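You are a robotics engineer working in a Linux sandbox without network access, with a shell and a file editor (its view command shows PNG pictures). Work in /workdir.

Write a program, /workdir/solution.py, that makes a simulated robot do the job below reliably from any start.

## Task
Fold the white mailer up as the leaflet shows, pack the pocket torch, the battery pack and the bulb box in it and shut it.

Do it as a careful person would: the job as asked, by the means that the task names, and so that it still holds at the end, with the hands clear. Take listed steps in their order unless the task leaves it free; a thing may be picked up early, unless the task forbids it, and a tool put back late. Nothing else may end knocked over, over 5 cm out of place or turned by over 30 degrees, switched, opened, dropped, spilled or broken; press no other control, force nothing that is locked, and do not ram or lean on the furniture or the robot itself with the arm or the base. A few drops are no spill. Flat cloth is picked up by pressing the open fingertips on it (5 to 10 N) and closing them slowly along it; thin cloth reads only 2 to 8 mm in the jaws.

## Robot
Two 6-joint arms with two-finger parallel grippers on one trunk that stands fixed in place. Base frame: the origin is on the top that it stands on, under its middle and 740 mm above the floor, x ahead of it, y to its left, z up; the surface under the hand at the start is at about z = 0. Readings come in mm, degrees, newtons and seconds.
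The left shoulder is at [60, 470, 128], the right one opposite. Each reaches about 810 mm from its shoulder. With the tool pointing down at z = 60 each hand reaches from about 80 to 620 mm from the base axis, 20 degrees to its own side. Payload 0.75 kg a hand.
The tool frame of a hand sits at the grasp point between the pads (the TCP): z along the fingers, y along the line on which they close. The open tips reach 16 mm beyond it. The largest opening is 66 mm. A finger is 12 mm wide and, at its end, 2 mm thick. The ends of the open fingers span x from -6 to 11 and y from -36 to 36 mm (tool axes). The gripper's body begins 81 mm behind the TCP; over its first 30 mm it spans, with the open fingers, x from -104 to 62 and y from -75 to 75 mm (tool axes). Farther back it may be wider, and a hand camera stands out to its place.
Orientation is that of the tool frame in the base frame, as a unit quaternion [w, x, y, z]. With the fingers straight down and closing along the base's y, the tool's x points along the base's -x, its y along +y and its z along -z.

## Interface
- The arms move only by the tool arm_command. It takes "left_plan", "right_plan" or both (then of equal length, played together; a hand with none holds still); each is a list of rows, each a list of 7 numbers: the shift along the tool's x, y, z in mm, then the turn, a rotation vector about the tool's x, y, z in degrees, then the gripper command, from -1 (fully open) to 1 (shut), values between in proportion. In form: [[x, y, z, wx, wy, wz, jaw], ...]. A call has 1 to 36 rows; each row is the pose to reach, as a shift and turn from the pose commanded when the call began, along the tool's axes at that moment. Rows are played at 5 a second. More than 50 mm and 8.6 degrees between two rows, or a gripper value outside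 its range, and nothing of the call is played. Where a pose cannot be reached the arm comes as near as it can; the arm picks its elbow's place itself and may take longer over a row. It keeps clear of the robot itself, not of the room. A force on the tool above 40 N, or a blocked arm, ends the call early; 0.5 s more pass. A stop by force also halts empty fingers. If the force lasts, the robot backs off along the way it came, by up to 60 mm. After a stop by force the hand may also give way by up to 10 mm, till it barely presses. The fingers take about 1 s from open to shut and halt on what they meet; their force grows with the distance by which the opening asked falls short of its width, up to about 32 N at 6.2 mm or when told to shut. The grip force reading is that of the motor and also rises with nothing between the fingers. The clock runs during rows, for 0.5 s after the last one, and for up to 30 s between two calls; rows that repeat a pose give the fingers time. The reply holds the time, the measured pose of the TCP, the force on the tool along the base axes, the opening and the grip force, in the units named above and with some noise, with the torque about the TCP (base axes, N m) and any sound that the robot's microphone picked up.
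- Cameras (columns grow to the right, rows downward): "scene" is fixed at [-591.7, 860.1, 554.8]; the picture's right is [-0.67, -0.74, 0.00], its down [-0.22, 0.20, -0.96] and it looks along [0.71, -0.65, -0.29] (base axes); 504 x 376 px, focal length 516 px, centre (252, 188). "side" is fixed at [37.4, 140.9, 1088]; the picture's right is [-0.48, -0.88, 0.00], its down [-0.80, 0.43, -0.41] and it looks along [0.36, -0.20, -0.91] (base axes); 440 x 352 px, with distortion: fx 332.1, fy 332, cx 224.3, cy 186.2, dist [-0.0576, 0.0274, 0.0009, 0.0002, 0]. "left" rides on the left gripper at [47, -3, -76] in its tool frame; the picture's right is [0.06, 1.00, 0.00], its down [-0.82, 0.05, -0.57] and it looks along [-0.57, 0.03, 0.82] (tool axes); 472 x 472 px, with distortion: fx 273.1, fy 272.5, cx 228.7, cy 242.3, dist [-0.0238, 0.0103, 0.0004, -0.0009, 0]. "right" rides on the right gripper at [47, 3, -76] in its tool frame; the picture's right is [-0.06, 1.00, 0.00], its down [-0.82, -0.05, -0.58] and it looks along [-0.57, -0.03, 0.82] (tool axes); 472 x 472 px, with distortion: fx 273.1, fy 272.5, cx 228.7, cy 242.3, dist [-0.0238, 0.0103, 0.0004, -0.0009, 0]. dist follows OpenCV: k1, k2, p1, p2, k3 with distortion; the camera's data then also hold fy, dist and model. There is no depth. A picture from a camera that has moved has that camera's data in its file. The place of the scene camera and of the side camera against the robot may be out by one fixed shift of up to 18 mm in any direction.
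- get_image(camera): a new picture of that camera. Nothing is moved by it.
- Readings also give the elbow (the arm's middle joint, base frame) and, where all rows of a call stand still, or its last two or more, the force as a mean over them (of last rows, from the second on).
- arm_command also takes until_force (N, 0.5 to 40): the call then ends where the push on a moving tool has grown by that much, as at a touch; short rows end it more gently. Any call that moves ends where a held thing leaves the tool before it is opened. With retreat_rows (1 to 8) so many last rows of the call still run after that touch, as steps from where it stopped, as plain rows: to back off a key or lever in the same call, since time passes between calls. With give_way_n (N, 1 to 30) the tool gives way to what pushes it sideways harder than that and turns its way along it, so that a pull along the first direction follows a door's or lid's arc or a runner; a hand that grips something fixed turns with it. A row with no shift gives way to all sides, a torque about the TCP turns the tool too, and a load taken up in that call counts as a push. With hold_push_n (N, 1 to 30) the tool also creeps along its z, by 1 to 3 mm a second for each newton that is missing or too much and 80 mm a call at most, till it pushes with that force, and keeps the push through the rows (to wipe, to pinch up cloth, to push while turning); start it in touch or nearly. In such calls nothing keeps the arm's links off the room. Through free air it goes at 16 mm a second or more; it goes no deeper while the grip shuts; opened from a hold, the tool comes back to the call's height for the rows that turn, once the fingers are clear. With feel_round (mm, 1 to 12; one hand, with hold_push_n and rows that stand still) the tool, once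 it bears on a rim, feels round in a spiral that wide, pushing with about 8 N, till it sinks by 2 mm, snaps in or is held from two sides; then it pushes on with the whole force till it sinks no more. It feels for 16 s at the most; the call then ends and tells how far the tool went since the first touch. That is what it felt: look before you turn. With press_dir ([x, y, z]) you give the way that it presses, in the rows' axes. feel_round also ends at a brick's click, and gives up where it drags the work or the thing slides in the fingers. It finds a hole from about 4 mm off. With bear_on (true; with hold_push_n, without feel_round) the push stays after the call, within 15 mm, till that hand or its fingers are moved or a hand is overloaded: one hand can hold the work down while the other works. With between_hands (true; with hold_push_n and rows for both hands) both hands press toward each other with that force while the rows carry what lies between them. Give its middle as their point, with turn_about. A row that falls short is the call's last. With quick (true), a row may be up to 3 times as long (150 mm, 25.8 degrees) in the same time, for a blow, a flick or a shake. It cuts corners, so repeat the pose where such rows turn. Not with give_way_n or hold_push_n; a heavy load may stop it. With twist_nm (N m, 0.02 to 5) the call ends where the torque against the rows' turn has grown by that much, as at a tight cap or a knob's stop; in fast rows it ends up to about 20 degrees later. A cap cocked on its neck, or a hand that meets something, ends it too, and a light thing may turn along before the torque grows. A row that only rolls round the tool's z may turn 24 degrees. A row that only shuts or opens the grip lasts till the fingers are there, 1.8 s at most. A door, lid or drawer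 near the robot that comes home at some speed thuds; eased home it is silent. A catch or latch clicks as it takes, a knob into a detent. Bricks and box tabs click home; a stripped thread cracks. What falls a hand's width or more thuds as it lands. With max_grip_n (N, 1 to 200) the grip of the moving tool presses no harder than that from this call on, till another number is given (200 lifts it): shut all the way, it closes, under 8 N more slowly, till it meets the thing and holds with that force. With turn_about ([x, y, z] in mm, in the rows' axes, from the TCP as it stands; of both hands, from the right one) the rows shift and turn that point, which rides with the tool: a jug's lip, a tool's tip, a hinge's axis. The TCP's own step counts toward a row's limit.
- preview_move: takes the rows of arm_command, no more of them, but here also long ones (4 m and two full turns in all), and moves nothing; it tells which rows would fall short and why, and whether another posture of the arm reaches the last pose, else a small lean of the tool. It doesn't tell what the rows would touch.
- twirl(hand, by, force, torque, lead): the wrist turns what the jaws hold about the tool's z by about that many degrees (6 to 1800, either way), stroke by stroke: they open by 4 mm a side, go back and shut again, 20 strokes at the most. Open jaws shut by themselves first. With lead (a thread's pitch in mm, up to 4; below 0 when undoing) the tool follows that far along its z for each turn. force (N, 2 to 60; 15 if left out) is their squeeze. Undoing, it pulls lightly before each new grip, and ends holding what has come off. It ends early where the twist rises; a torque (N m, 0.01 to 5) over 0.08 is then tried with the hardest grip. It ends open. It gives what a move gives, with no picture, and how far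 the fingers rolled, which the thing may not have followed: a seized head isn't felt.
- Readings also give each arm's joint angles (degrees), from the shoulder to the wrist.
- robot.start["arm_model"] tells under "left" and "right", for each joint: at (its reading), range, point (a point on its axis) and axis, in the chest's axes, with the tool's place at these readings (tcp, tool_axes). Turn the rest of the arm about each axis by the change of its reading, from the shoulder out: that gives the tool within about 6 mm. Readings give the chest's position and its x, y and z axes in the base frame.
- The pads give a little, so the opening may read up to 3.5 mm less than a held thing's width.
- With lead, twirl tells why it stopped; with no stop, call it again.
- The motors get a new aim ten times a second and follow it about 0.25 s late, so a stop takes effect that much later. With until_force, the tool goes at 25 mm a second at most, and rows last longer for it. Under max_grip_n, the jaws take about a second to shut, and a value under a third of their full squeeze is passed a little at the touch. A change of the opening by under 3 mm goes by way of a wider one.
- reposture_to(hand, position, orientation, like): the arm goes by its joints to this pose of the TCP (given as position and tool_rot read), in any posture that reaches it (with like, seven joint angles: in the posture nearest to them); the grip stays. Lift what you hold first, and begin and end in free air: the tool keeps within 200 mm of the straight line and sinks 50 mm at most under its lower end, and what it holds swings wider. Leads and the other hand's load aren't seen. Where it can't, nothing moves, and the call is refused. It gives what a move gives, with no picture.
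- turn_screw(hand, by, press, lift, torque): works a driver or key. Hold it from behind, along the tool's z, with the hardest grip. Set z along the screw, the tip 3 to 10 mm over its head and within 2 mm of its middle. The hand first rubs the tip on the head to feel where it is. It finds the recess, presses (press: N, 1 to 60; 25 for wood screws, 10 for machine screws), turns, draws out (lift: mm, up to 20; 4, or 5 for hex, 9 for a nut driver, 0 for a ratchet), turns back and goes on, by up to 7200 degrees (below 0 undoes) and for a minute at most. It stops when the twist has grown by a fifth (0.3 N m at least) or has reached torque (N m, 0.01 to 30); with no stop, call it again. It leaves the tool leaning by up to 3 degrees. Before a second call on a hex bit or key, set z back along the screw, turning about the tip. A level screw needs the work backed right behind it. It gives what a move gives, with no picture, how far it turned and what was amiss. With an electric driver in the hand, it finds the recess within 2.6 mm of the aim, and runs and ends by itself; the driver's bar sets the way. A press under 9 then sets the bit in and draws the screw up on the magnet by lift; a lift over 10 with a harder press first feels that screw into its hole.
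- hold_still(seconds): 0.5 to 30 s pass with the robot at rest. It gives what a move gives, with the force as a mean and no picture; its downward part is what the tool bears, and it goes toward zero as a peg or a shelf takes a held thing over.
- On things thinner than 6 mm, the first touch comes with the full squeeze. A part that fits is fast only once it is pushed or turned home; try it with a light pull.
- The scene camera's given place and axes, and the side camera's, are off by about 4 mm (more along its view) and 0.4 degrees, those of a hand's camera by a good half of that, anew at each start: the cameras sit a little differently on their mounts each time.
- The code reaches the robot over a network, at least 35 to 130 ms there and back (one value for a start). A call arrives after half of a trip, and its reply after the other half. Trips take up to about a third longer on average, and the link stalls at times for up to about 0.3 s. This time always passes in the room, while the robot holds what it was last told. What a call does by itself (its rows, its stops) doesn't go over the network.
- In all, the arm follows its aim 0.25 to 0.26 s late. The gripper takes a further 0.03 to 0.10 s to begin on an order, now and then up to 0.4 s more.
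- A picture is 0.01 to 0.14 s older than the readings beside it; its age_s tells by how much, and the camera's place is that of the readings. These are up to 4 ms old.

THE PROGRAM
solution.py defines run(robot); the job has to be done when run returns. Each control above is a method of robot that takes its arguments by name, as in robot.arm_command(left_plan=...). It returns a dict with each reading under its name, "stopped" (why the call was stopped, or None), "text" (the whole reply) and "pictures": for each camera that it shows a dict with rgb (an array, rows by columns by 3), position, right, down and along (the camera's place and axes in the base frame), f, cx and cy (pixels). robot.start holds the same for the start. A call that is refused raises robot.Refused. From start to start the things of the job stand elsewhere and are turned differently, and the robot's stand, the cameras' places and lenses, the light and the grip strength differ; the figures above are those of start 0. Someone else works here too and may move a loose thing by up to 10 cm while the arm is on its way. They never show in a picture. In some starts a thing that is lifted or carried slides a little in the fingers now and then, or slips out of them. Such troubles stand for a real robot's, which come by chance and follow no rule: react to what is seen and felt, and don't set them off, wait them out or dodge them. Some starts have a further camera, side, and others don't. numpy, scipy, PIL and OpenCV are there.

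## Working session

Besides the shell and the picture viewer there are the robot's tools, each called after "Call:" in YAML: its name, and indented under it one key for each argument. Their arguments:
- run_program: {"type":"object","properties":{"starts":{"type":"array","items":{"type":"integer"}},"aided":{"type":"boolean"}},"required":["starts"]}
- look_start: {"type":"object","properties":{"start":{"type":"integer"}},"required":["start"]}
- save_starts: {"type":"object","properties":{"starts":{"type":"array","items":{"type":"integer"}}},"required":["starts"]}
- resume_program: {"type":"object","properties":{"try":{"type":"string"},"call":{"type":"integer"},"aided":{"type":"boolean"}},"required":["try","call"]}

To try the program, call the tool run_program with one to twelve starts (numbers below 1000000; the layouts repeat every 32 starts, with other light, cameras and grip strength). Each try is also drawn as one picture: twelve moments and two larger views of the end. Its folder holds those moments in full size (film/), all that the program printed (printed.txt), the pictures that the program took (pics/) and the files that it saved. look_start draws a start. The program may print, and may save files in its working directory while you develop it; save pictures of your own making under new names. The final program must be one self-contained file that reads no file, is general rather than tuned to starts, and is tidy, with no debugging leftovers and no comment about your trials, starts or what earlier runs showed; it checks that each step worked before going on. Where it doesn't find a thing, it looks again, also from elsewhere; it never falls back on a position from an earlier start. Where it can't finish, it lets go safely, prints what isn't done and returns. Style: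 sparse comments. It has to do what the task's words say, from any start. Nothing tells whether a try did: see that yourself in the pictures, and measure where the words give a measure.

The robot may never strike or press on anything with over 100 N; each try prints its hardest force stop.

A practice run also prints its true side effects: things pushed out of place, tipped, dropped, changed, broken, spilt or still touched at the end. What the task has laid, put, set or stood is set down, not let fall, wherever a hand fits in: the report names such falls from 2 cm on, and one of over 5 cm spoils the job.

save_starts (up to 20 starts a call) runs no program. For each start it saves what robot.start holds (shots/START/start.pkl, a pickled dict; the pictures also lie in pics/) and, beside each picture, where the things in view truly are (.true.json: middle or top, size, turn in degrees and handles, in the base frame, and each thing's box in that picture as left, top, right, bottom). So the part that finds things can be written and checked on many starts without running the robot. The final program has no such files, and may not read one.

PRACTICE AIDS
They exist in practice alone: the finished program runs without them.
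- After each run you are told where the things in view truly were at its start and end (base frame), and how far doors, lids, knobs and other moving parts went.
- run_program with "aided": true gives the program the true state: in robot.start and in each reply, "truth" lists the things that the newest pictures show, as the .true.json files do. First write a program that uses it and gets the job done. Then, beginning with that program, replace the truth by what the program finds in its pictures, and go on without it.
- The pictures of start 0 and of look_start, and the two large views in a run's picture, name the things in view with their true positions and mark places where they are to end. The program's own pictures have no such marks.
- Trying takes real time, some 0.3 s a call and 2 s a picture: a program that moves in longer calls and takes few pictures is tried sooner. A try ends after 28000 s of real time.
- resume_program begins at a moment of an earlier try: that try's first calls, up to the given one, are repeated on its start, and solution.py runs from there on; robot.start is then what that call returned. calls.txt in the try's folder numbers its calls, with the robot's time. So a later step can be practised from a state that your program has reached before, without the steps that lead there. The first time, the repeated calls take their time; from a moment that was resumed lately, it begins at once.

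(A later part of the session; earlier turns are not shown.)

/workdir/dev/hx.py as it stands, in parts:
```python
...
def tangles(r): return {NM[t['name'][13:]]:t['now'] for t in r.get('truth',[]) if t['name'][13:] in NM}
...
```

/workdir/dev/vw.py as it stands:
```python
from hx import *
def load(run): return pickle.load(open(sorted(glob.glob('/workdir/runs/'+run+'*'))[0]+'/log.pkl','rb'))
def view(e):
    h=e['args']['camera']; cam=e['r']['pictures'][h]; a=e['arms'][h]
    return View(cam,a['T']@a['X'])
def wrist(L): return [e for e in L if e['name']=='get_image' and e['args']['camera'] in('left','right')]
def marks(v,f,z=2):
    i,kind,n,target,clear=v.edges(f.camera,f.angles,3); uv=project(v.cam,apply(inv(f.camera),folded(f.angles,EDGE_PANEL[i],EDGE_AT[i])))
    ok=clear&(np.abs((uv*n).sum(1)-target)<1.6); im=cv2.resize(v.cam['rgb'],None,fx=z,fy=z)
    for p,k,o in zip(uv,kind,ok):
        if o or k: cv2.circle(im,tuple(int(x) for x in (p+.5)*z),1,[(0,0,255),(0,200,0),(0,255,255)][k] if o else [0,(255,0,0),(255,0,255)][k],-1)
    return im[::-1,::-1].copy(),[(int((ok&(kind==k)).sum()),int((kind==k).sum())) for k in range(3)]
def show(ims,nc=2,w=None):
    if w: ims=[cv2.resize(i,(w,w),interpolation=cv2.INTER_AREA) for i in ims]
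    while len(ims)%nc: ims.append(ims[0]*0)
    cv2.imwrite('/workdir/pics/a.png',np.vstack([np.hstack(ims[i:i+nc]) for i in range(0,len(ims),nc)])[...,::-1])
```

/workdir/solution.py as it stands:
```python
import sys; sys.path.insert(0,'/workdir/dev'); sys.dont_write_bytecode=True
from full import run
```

Call:
run_program:
  starts: [437,423,434,433,416]
  aided: true

```text
start 437: the program ran to its end; ended at 1200 s after 758 calls; force stops 0; side effects: none; picture: runs/078_start437/film.png
truly, at the start (base frame, mm): white mailer middle [176.0, -196.0, 2.0], turned -96.0 degrees; pocket torch middle [296.0, 142.0, 9.0], turned -131.0 degrees; white mailer inside top [180.0, -196.0, 3.0], turned -96.0 degrees; battery pack middle [424.0, -351.0, 8.0], turned 49.0 degrees; bulb box middle [308.0, -428.0, 8.0], turned -13.0 degrees; driver block middle [453.0, 440.0, 13.0], turned -90.0 degrees; lens disc middle [358.0, 435.0, 9.0], turned -90.0 degrees; alloy thumb nut middle [433.0, 380.0, 9.0], turned 90.0 degrees; lens disc middle [358.0, 360.0, 9.0], turned -90.0 degrees; reflector cup middle [278.0, 435.0, 12.0], turned -90.0 degrees; alloy thumb nut middle [483.0, 335.0, 9.0], turned 90.0 degrees; reflector cup middle [278.0, 360.0, 12.0], turned -90.0 degrees; white mailer right lid wing middle [331.0, -313.0, 2.0], turned to 0.0 degrees (shut 90.0, open 0.0); lens disc middle [358.0, 285.0, 9.0], turned -90.0 degrees; switch cap middle [438.0, 285.0, 8.0], turned -90.0 degrees; lamp module middle [208.0, 435.0, 8.0], turned -90.0 degrees
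truly, at the end (base frame, mm): white mailer middle [297.0, 46.0, 2.0], turned 87.0 degrees; pocket torch middle [272.0, 63.0, 12.0], turned -94.0 degrees; white mailer inside top [293.0, 47.0, 3.0], turned 87.0 degrees; battery pack middle [316.0, 66.0, 11.0], turned 83.0 degrees; bulb box middle [305.0, 3.0, 11.0], turned -3.0 degrees; lens disc middle [358.0, 360.0, 9.0], turned -90.0 degrees; lens disc middle [358.0, 435.0, 9.0], turned -90.0 degrees; reflector cup middle [278.0, 360.0, 12.0], turned -90.0 degrees; reflector cup middle [278.0, 435.0, 12.0], turned -90.0 degrees; alloy thumb nut middle [433.0, 380.0, 9.0], turned 90.0 degrees; lens disc middle [358.0, 285.0, 9.0], turned -90.0 degrees; reflector cup middle [278.0, 285.0, 12.0], turned -90.0 degrees; driver block middle [453.0, 440.0, 13.0], turned -90.0 degrees; switch cap middle [438.0, 285.0, 8.0], turned -90.0 degrees; lamp module middle [208.0, 360.0, 8.0], turned -90.0 degrees; alloy thumb nut middle [483.0, 335.0, 9.0], turned 90.0 degrees
truly, parts that move: white mailer right lid wing turns from 90 (shut) to 0 (open) degrees: 0 at the start, 0 to 166.7 on the way, 95 at the end; white mailer right back ear turns from 90 (shut) to 0 (open) degrees: 0 at the start, -18.2 to 141.1 on the way, 89.5 at the end; white mailer right outer wall turns from 90 (shut) to 0 (open) degrees: -0 at the start, -0.3 to 90.4 on the way, 89.6 at the end; white mailer back wall turns from 90 (shut) to 0 (open) degrees: -0 at the start, -0.1 to 144.3 on the way, 91.2 at the end; white mailer right wall top turns from 90 (shut) to 0 (open) degrees: 0 at the start, -0.8 to 96.6 on the way, 80.7 at the end; white mailer lid turns from 90 (shut) to 0 (open) degrees: -0 at the start, -7.3 to 91.4 on the way, 91.4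 at the end; white mailer left back ear turns from 90 (shut) to 0 (open) degrees: 0 at the start, -18.2 to 149.5 on the way, 89.5 at the end; white mailer front wall turns from 90 (shut) to 0 (open) degrees: 0 at the start, 0 to 146.3 on the way, 89.1 at the end
The mailer is folded, packed and shut.

start 423: the program ran to its end; ended at 1225 s after 733 calls; force stops 1, the hardest at 40 N; side effects: none; picture: runs/078_start423/film.png
truly, at the start (base frame, mm): white mailer middle [253.0, -169.0, 2.0], turned -102.0 degrees; pocket torch middle [201.0, 99.0, 9.0], turned -114.0 degrees; white mailer inside top [257.0, -170.0, 3.0], turned -102.0 degrees; battery pack middle [318.0, -445.0, 8.0], turned 100.0 degrees; bulb box middle [537.0, -446.0, 8.0], turned -146.0 degrees; lens disc middle [408.0, 435.0, 9.0], turned -90.0 degrees; reflector cup middle [328.0, 435.0, 12.0], turned -90.0 degrees; driver block middle [503.0, 440.0, 13.0], turned -90.0 degrees; lens disc middle [408.0, 360.0, 9.0], turned -90.0 degrees; alloy thumb nut middle [483.0, 380.0, 9.0], turned 90.0 degrees; reflector cup middle [328.0, 360.0, 12.0], turned -90.0 degrees; lamp module middle [258.0, 435.0, 8.0], turned -90.0 degrees; white mailer right inner wall middle [215.0, -354.0, 2.0], turned to 0.0 degrees (shut 90.0, open 0.0); white mailer right back ear middle [312.0, -292.0, 2.0], turned to 0.0 degrees (shut 90.0, open 0.0); white mailer right wall top middle [222.0, -320.0, 2.0], turned to 0.0 degrees (shut 90.0, open 0.0); white mailer right lid wing middle [396.0, -301.0, 2.0], turned to 0.0 degrees (shut 90.0, open 0.0)
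truly, at the end (base frame, mm): white mailer middle [324.0, 43.0, 2.0], turned 89.0 degrees; pocket torch middle [296.0, 54.0, 12.0], turned -92.0 degrees; white mailer inside top [320.0, 43.0, 3.0], turned 89.0 degrees; battery pack middle [344.0, 64.0, 11.0], turned 83.0 degrees; bulb box middle [335.0, 1.0, 11.0], turned -1.0 degrees; reflector cup middle [328.0, 360.0, 12.0], turned -90.0 degrees; reflector cup middle [328.0, 435.0, 12.0], turned -90.0 degrees; lens disc middle [408.0, 360.0, 9.0], turned -90.0 degrees; lens disc middle [408.0, 435.0, 9.0], turned -90.0 degrees; lamp module middle [258.0, 360.0, 8.0], turned -90.0 degrees; reflector cup middle [328.0, 285.0, 12.0], turned -90.0 degrees; lamp module middle [258.0, 435.0, 8.0], turned -90.0 degrees; lens disc middle [408.0, 285.0, 9.0], turned -90.0 degrees; lamp module middle [258.0, 285.0, 8.0], turned -90.0 degrees; alloy thumb nut middle [483.0, 380.0, 9.0], turned 90.0 degrees; driver block middle [503.0, 440.0, 13.0], turned -90.0 degrees
truly, parts that move: white mailer right inner wall turns from 90 (shut) to 0 (open) degrees: 0 at the start, 0 to 110 on the way, 98.6 at the end; white mailer right back ear turns from 90 (shut) to 0 (open) degrees: 0 at the start, -20.4 to 138.5 on the way, 89.5 at the end; white mailer right wall top turns from 90 (shut) to 0 (open) degrees: 0 at the start, -0.7 to 98.2 on the way, 80.7 at the end; white mailer right lid wing turns from 90 (shut) to 0 (open) degrees: 0 at the start, -0.5 to 167.4 on the way, 95.2 at the end; white mailer right outer wall turns from 90 (shut) to 0 (open) degrees: -0 at the start, -0.1 to 90.4 on the way, 89.6 at the end; white mailer back wall turns from 90 (shut) to 0 (open) degrees: -0 at the start, -0 to 145.2 on the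 way, 91.2 at the end; white mailer right front ear turns from 90 (shut) to 0 (open) degrees: -0 at the start, -27.9 to 154.9 on the way, 89.5 at the end; white mailer front wall turns from 90 (shut) to 0 (open) degrees: 0 at the start, 0 to 146.9 on the way, 88.9 at the end
At laying the blank ready: stopped in row 5 (right hand): the force on the tool passed its limit at 40 N (the readings are from after the stop); the commanded pose is now the measured one
The mailer is folded, packed and shut.

start 434: the program ran to its end; ended at 1164 s after 685 calls; force stops 0; side effects: none; picture: runs/078_start434/film.png
truly, at the start (base frame, mm): white mailer middle [259.0, -73.0, 2.0], turned 106.0 degrees; pocket torch middle [386.0, 130.0, 9.0], turned -5.0 degrees; white mailer inside top [256.0, -74.0, 3.0], turned 106.0 degrees; battery pack middle [318.0, -478.0, 8.0], turned 93.0 degrees; bulb box middle [514.0, -350.0, 8.0], turned -102.0 degrees; white mailer right front ear middle [309.0, 53.0, 2.0], turned to -0.0 degrees (shut 90.0, open 0.0); white mailer front wall middle [340.0, -50.0, 2.0], turned to 0.0 degrees (shut 90.0, open 0.0); white mailer right outer wall middle [227.0, 42.0, 2.0], turned to -0.0 degrees (shut 90.0, open 0.0); white mailer right wall top middle [217.0, 76.0, 2.0], turned to 0.0 degrees (shut 90.0, open 0.0); white mailer right back ear middle [151.0, 8.0, 2.0], turned to 0.0 degrees (shut 90.0, open 0.0); white mailer back wall middle [178.0, -96.0, 2.0], turned to -0.0 degrees (shut 90.0, open 0.0); white mailer right inner wall middle [208.0, 109.0, 2.0], turned to 0.0 degrees (shut 90.0, open 0.0); white mailer left front ear middle [368.0, -155.0, 2.0], turned to -0.0 degrees (shut 90.0, open 0.0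); white mailer left outer wall middle [292.0, -189.0, 2.0], turned to -0.0 degrees (shut 90.0, open 0.0); white mailer left back ear middle [209.0, -200.0, 2.0], turned to 0.0 degrees (shut 90.0, open 0.0); white mailer right lid wing middle [72.0, -22.0, 2.0], turned to 0.0 degrees (shut 90.0, open 0.0)
truly, at the end (base frame, mm): white mailer middle [311.0, 51.0, 2.0], turned 93.0 degrees; pocket torch middle [282.0, 66.0, 12.0], turned -86.0 degrees; battery pack middle [329.0, 75.0, 11.0], turned 90.0 degrees; bulb box middle [326.0, 14.0, 11.0], turned 3.0 degrees; reflector cup middle [328.0, 360.0, 12.0], turned -90.0 degrees; reflector cup middle [328.0, 435.0, 12.0], turned -90.0 degrees; lens disc middle [408.0, 360.0, 9.0], turned -90.0 degrees; reflector cup middle [328.0, 285.0, 12.0], turned -90.0 degrees; lens disc middle [408.0, 435.0, 9.0], turned -90.0 degrees; lens disc middle [408.0, 285.0, 9.0], turned -90.0 degrees; lamp module middle [258.0, 285.0, 8.0], turned -90.0 degrees; alloy thumb nut middle [483.0, 380.0, 9.0], turned 90.0 degrees; driver block middle [503.0, 440.0, 13.0], turned -90.0 degrees; switch cap middle [488.0, 285.0, 8.0], turned -90.0 degrees; white mailer right wall top middle [307.0, 136.0, 65.0], turned to 80.3 degrees (shut 90.0, open 0.0); alloy thumb nut middle [533.0, 335.0, 9.0], turned 90.0 degrees
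truly, parts that move: white mailer right front ear turns from 90 (shut) to 0 (open) degrees: -0 at the start, -31.4 to 151.2 on the way, 89.5 at the end; white mailer front wall turns from 90 (shut) to 0 (open) degrees: 0 at the start, 0 to 147.8 on the way, 89.1 at the end; white mailer right outer wall turns from 90 (shut) to 0 (open) degrees: -0 at the start, -0.1 to 90.4 on the way, 89.6 at the end; white mailer right wall top turns from 90 (shut) to 0 (open) degrees: 0 at the start, -0.9 to 96.6 on the way, 80.3 at the end; white mailer right back ear turns from 90 (shut) to 0 (open) degrees: 0 at the start, -17.7 to 140.9 on the way, 89.5 at the end; white mailer back wall turns from 90 (shut) to 0 (open) degrees: -0 at the start, -0 to 144.1 on the way, 91.2 at the end; white mailer right inner wall turns from 90 (shut) to 0 (open) degrees: 0 at the start, 0 to 100.5 on the way, 99 at the end; white mailer left front ear turns from 90 (shut) to 0 (open) degrees: -0 at the start, -31.4 to 157.2 on the way, 89.5 at the end
The mailer is folded, packed and shut.

start 433: the program ran to its end; ended at 1271 s after 760 calls; force stops 0; side effects: none; picture: runs/078_start433/film.png
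truly, at the start (base frame, mm): white mailer middle [227.0, -280.0, 2.0], turned 78.0 degrees; pocket torch middle [275.0, 24.0, 9.0], turned 68.0 degrees; white mailer inside top [223.0, -279.0, 3.0], turned 78.0 degrees; battery pack middle [374.0, -396.0, 8.0], turned -44.0 degrees; bulb box middle [372.0, -492.0, 8.0], turned 60.0 degrees; driver block middle [453.0, 390.0, 13.0], turned -90.0 degrees; lens disc middle [358.0, 385.0, 9.0], turned -90.0 degrees; alloy thumb nut middle [433.0, 330.0, 9.0], turned 90.0 degrees; reflector cup middle [278.0, 385.0, 12.0], turned -90.0 degrees; lens disc middle [358.0, 310.0, 9.0], turned -90.0 degrees; alloy thumb nut middle [483.0, 285.0, 9.0], turned 90.0 degrees; work light leaflet middle [647.0, 565.0, 133.0], turned -90.0 degrees; switch cap middle [438.0, 235.0, 8.0], turned -90.0 degrees; white mailer front wall middle [309.0, -297.0, 2.0], turned to 0.0 degrees (shut 90.0, open 0.0); white mailer left front ear middle [286.0, -403.0, 2.0], turned to -0.0 degrees (shut 90.0, open 0.0); reflector cup middle [278.0, 235.0, 12.0], turned -90.0 degrees
truly, at the end (base frame, mm): white mailer middle [321.0, 44.0, 2.0], turned 88.0 degrees; pocket torch middle [296.0, 52.0, 12.0], turned 89.0 degrees; white mailer inside top [317.0, 44.0, 3.0], turned 88.0 degrees; battery pack middle [340.0, 65.0, 11.0], turned -88.0 degrees; bulb box middle [338.0, 3.0, 11.0], turned -2.0 degrees; lens disc middle [358.0, 385.0, 9.0], turned -90.0 degrees; reflector cup middle [278.0, 385.0, 12.0], turned -90.0 degrees; lens disc middle [358.0, 310.0, 9.0], turned -90.0 degrees; reflector cup middle [278.0, 310.0, 12.0], turned -90.0 degrees; alloy thumb nut middle [433.0, 330.0, 9.0], turned 90.0 degrees; driver block middle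 [453.0, 390.0, 13.0], turned -90.0 degrees; lamp module middle [208.0, 385.0, 8.0], turned -90.0 degrees; lamp module middle [208.0, 310.0, 8.0], turned -90.0 degrees; alloy thumb nut middle [483.0, 285.0, 9.0], turned 90.0 degrees; switch cap middle [438.0, 235.0, 8.0], turned -90.0 degrees; white mailer right wall top middle [324.0, 129.0, 65.0], turned to 80.3 degrees (shut 90.0, open 0.0)
truly, parts that move: white mailer front wall turns from 90 (shut) to 0 (open) degrees: 0 at the start, 0 to 144.8 on the way, 89 at the end; white mailer left front ear turns from 90 (shut) to 0 (open) degrees: -0 at the start, -23.1 to 157.4 on the way, 89.5 at the end; white mailer left outer wall turns from 90 (shut) to 0 (open) degrees: -0 at the start, -0.6 to 90.4 on the way, 89.6 at the end; white mailer left wall top turns from 90 (shut) to 0 (open) degrees: 0 at the start, -0.5 to 94.1 on the way, 80.3 at the end; white mailer left back ear turns from 90 (shut) to 0 (open) degrees: 0 at the start, -16.1 to 147.9 on the way, 89.5 at the end; white mailer right back ear turns from 90 (shut) to 0 (open) degrees: 0 at the start, -16.1 to 141.4 on the way, 89.5 at the end; white mailer back wall turns from 90 (shut) to 0 (open) degrees: -0 at the start, -0.1 to 143.5 on the way, 91.2 at the end; white mailer right outer wall turns from 90 (shut) to 0 (open) degrees: -0 at the start, -0.1 to 90.4 on the way, 89.6 at the end
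At shutting: the lid does not stay shut
At shutting: the lid does not stay shut
The mailer is folded, packed and shut.

start 416: the program ran to its end; ended at 1233 s after 753 calls; force stops 0; side effects: none; picture: runs/078_start416/film.png
truly, at the start (base frame, mm): white mailer middle [230.0, -233.0, 2.0], turned -92.0 degrees; pocket torch middle [424.0, 51.0, 9.0], turned 81.0 degrees; white mailer inside top [234.0, -233.0, 3.0], turned -92.0 degrees; battery pack middle [329.0, -509.0, 8.0], turned -26.0 degrees; bulb box middle [358.0, -428.0, 8.0], turned 8.0 degrees; white mailer left inner wall middle [238.0, -44.0, 2.0], turned to 0.0 degrees (shut 90.0, open 0.0); white mailer left wall top middle [236.0, -78.0, 2.0], turned to 0.0 degrees (shut 90.0, open 0.0); white mailer left outer wall middle [235.0, -113.0, 2.0], turned to -0.0 degrees (shut 90.0, open 0.0); white mailer left back ear middle [317.0, -128.0, 2.0], turned to 0.0 degrees (shut 90.0, open 0.0); white mailer left front ear middle [152.0, -121.0, 2.0], turned to -0.0 degrees (shut 90.0, open 0.0); white mailer left lid wing middle [400.0, -140.0, 2.0], turned to 0.0 degrees (shut 90.0, open 0.0); white mailer right back ear middle [307.0, -344.0, 2.0], turned to 0.0 degrees (shut 90.0, open 0.0); white mailer right wall top middle [223.0, -387.0, 2.0], turned to 0.0 degrees (shut 90.0, open 0.0); white mailer right lid wing middle [392.0, -340.0, 2.0], turned to 0.0 degrees (shut 90.0, open 0.0); white mailer right inner wall middle [221.0, -421.0, 2.0], turned to 0.0 degrees (shut 90.0, open 0.0); white mailer right outer wall middle [224.0, -352.0, 2.0], turned to -0.0 degrees (shut 90.0, open 0.0)
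truly, at the end (base frame, mm): white mailer middle [330.0, 46.0, 2.0], turned 90.0 degrees; pocket torch middle [301.0, 54.0, 12.0], turned 90.0 degrees; battery pack middle [347.0, 73.0, 11.0], turned -86.0 degrees; bulb box middle [342.0, 8.0, 11.0], turned 0.0 degrees; lens disc middle [408.0, 360.0, 9.0], turned -90.0 degrees; reflector cup middle [328.0, 285.0, 12.0], turned -90.0 degrees; lens disc middle [408.0, 285.0, 9.0], turned -90.0 degrees; alloy thumb nut middle [483.0, 380.0, 9.0], turned 90.0 degrees; switch cap middle [488.0, 285.0, 8.0], turned -90.0 degrees; alloy thumb nut middle [533.0, 335.0, 9.0], turned 90.0 degrees; white mailer right wall top middle [330.0, 131.0, 65.0], turned to 80.7 degrees (shut 90.0, open 0.0); white mailer right outer wall middle [330.0, 135.0, 33.0], turned to 89.6 degrees (shut 90.0, open 0.0); white mailer right front ear middle [360.0, 131.0, 32.0], turned to 89.5 degrees (shut 90.0, open 0.0); white mailer right inner wall middle [330.0, 128.0, 35.0], turned to 98.6 degrees (shut 90.0, open 0.0); white mailer right lid wing middle [331.0, 121.0, 43.0], turned to 94.8 degrees (shut 90.0, open 0.0); white mailer right back ear middle [302.0, 132.0, 31.0], turned to 89.5 degrees (shut 90.0, open 0.0)
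truly, parts that move: white mailer left inner wall turns from 90 (shut) to 0 (open) degrees: 0 at the start, -0.1 to 109.1 on the way, 97.1 at the end; white mailer left wall top turns from 90 (shut) to 0 (open) degrees: 0 at the start, -0.9 to 98.1 on the way, 82.2 at the end; white mailer left outer wall turns from 90 (shut) to 0 (open) degrees: -0 at the start, -0.1 to 90.4 on the way, 89.6 at the end; white mailer left back ear turns from 90 (shut) to 0 (open) degrees: 0 at the start, -23.5 to 152.4 on the way, 89.5 at the end; white mailer left front ear turns from 90 (shut) to 0 (open) degrees: -0 at the start, -46.1 to 152.7 on the way, 89.5 at the end; white mailer left lid wing turns from 90 (shut) to 0 (open) degrees: 0 at the start, -1.7 to 165.7 on the way, 94.8 at the end; white mailer right back ear turns from 90 (shut) to 0 (open) degrees: 0 at the start, -23.5 to 136.7 on the way, 89.5 at the end; white mailer right wall top turns from 90 (shut) to 0 (open) degrees: 0 at the start, -0.7 to 97 on the way, 80.7 at the end
The mailer is folded, packed and shut.
```

```bash
cd /workdir/dev; cat > tsh.py <<'EOF'
from vw import *
import sys
for run in sorted(sum((glob.glob('/workdir/runs/'+g+'*') for g in sys.argv[1:]),[])):
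    try: L=pickle.load(open(run+'/log.pkl','rb'))
    except: continue
    K=[k for k,e in enumerate(L) if e['tag']=='propped']
    if not K: continue
    rows=[]
    for a,b in zip(L[K[0]:],L[K[0]+1:]):
        if b['tag'].startswith('shut ') and b['tag']!=a['tag'] and b['tag'][5].isdigit() and len(rows)<13: rows.append(f"{a['ta']['lid']:.0f}/{a['ta']['tuck']:.0f}")
    t=L[K[0]]['ta']
    print(run[14:17],run[23:],f"w{t['wing+']:.0f},{t['wing-']:.0f}",*rows[3:12],'end',L[-1]['ta']['lid'],'fresh' if 'lid' in tangles(L[-1]['r']) or any('lid' in tangles(e['r']) for e in L[-5:]) else 'old')
EOF
python3 tsh.py 062 072 076 078; cd ..; grep -E "above|TROUBLE|look .*lid~" runs/078_start433/dbg.txt | tail -11 | cut -c1-120; grep -h ROUTE runs/078*/dbg.txt | cut -c1-150 | sort -t'(' -k2 -n | tail -8
```

```text
062 205 w94,92 22/102 24/116 26/123 32/134 41/136 49/133 58/127 66/134 70/103 end 88.9 fresh
062 206 w96,96 41/88 41/106 42/120 38/134 44/135 53/134 60/133 66/133 72/103 end 90.3 fresh
062 208 w97,96 30/107 30/113 35/116 46/116 56/116 62/116 67/116 72/116 69/104 end 91.4 fresh
062 216 w96,96 33/97 32/116 32/121 41/124 45/131 54/141 60/129 65/128 73/103 end 91.4 fresh
062 217 w96,95 37/98 38/115 38/122 38/132 47/132 54/128 62/128 67/128 76/101 end 91.4 fresh
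062 218 w96,95 41/87 47/95 51/98 57/103 57/103 62/125 63/134 67/134 70/104 end 91.4 fresh
062 219 w96,96 27/100 28/110 30/118 41/120 48/124 52/122 60/122 67/121 73/102 end 91.4 fresh
062 220 w96,94 37/96 37/100 38/87 50/120 57/121 59/121 65/124 70/126 73/102 end 91.4 fresh
062 221 w97,96 32/95 33/116 35/116 46/116 56/116 62/116 68/116 72/116 68/105 end 91.4 fresh
072 294 w96,94 20/101 25/115 27/123 35/126 44/127 50/129 60/127 66/127 72/101 end 91.4 fresh
072 297 w96,95 40/86 42/99 43/112 55/116 45/134 50/138 58/138 64/139 69/104 end 87.3 fresh
072 298 w95,95 33/96 34/111 35/121 38/130 44/134 52/124 61/130 67/126 76/101 end 90.7 fresh
072 318 w94,94 21/105 26/117 27/123 32/130 43/130 51/130 58/132 65/131 70/104 end 90.4 fresh
076 297 w96,95 38/93 38/108 38/120 42/126 43/139 53/134 58/128 65/135 72/103 end 89.4 fresh
078 416 w95,95 44/86 45/96 48/108 48/124 42/141 48/140 54/138 61/138 66/106 end 87.2 fresh
078 423 w95,96 38/89 40/106 40/118 34/140 42/139 49/137 55/137 60/131 70/104 end 87.6 fresh
078 433 w95,94 34/96 33/112 34/119 42/123 46/132 52/127 59/126 66/126 76/102 end 91.4 fresh
078 434 w98,96 35/97 36/116 36/116 48/116 57/116 64/116 71/116 76/116 73/103 end 91.4 fresh
078 437 w96,96 25/106 26/124 26/126 37/126 46/126 53/126 62/130 67/125 71/104 end 91.4 fresh
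684 look 195 0.71 0.00 0.10 lid~85: M(-3,-9,-1)
685 TROUBLE the lid does not stay shut: M(-3,-9,-1) r(-117,-1,132) e(1,0,-1) F(6,-5,1)
691 look 204 0.78 0.00 0.00 lid~71 tuck~98: M(-4,-9,-1)
701 look 277 0.80 0.00 0.00 lid~78 tuck~95: M(-2,-11,-1)
712 above 0.3: M(-4,-11,-2) r(0,-45,57) e(0,1,-2) F(-3,4,5)
722 look 190 0.71 0.01 0.10 lid~75: M(-2,-8,-1)
723 TROUBLE the lid does not stay shut: M(-2,-8,-1) r(-118,6,134) e(0,0,-3) F(7,-7,1)
729 look 240 0.79 0.00 0.07 lid~77 tuck~90: M(0,-8,-1)
737 look 199 0.74 0.00 0.10 lid~81 tuck~85: M(-4,-8,-1)
746 above 0.3: M(-4,-10,-2) r(0,-45,57) e(0,0,-2) F(-3,4,5)
755 look 188 0.72 0.01 0.03 lid~75: M(-2,-9,-1)
348 ROUTE right short (12,0) (46,9,100,2,71,46) (16,-9,95,64,101,86) (22,11,106,65,81,62)
399 ROUTE right short (13,0) (51,8,101,-3,72,49) (20,-8,95,60,102,85) (26,12,106,60,82,61)
 22 ROUTE left short (14) (86,28,72,-3,55,147) (88,49,36,1,100,78)
515 ROUTE right short (15,0,0) (58,35,61,3,86,58) (58,39,32,3,110,59) (57,13,55,26,98,98) (57,10,69,26,88,93)
541 ROUTE right short (15,0,0) (59,34,61,1,85,57) (59,39,32,1,109,58) (59,13,55,24,97,97) (59,10,70,23,86,92)
527 ROUTE right short (17,2,0) (60,36,59,0,88,59) (60,36,49,0,97,60) (52,0,62,25,121,36) (55,9,73,21,102,29)
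 95 ROUTE left short (22,0) (78,47,59,-34,44,49) (19,-21,84,-2,117,-93) (19,-11,111,-2,81,-93)
```

```bash
cd /workdir; ls; ls bak; wc -l src/*; cat mk.sh; cat dev/build.py; diff -r src bak/src_077
```

```text
bak
dev
mk.sh
pics
rs.sh
runs
shots
solution.py
src
start0
tbl.py
tbl2.py
tbl3.py
solution_067.py
solution_077.py
src_042
src_049
src_054
src_057
src_058
src_059
src_062
src_067
src_072
src_077
  164 src/a_geo.py
  111 src/b_model.py
  208 src/c_see.py
  339 src/d_arm.py
  214 src/e_look.py
  256 src/f_hands.py
  449 src/g_job.py
 1741 total
#!/bin/bash
cat > /workdir/solution.py <<EOF
import sys; sys.path.insert(0,'/workdir/dev'); sys.dont_write_bytecode=True
from $1 import run
EOF
import glob,re
def source(): return ''.join(open(f).read() for f in sorted(glob.glob('/workdir/src/?_*.py')))
def tidy():
    s=source().replace('    def note(self, what):\n        pass\n\n','')
    s=''.join(l for l in s.splitlines(True) if not re.match(r'\s*(self\.note\(|self\.cost = )',l))
    s=re.sub(r'\n{4,}','\n\n\n',s)
    assert 'note(' not in s and 'self.cost' not in s
    compile(s,'s','exec'); return s
if __name__=='__main__': open('/workdir/solution.py','w').write(tidy())
diff -r src/g_job.py bak/src_077/g_job.py
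254,255c254
<             self.park(arm)
<             self.survey(self.other(arm), {'lid': ()})
---
>             self.survey(arm, {'lid': ()})
```

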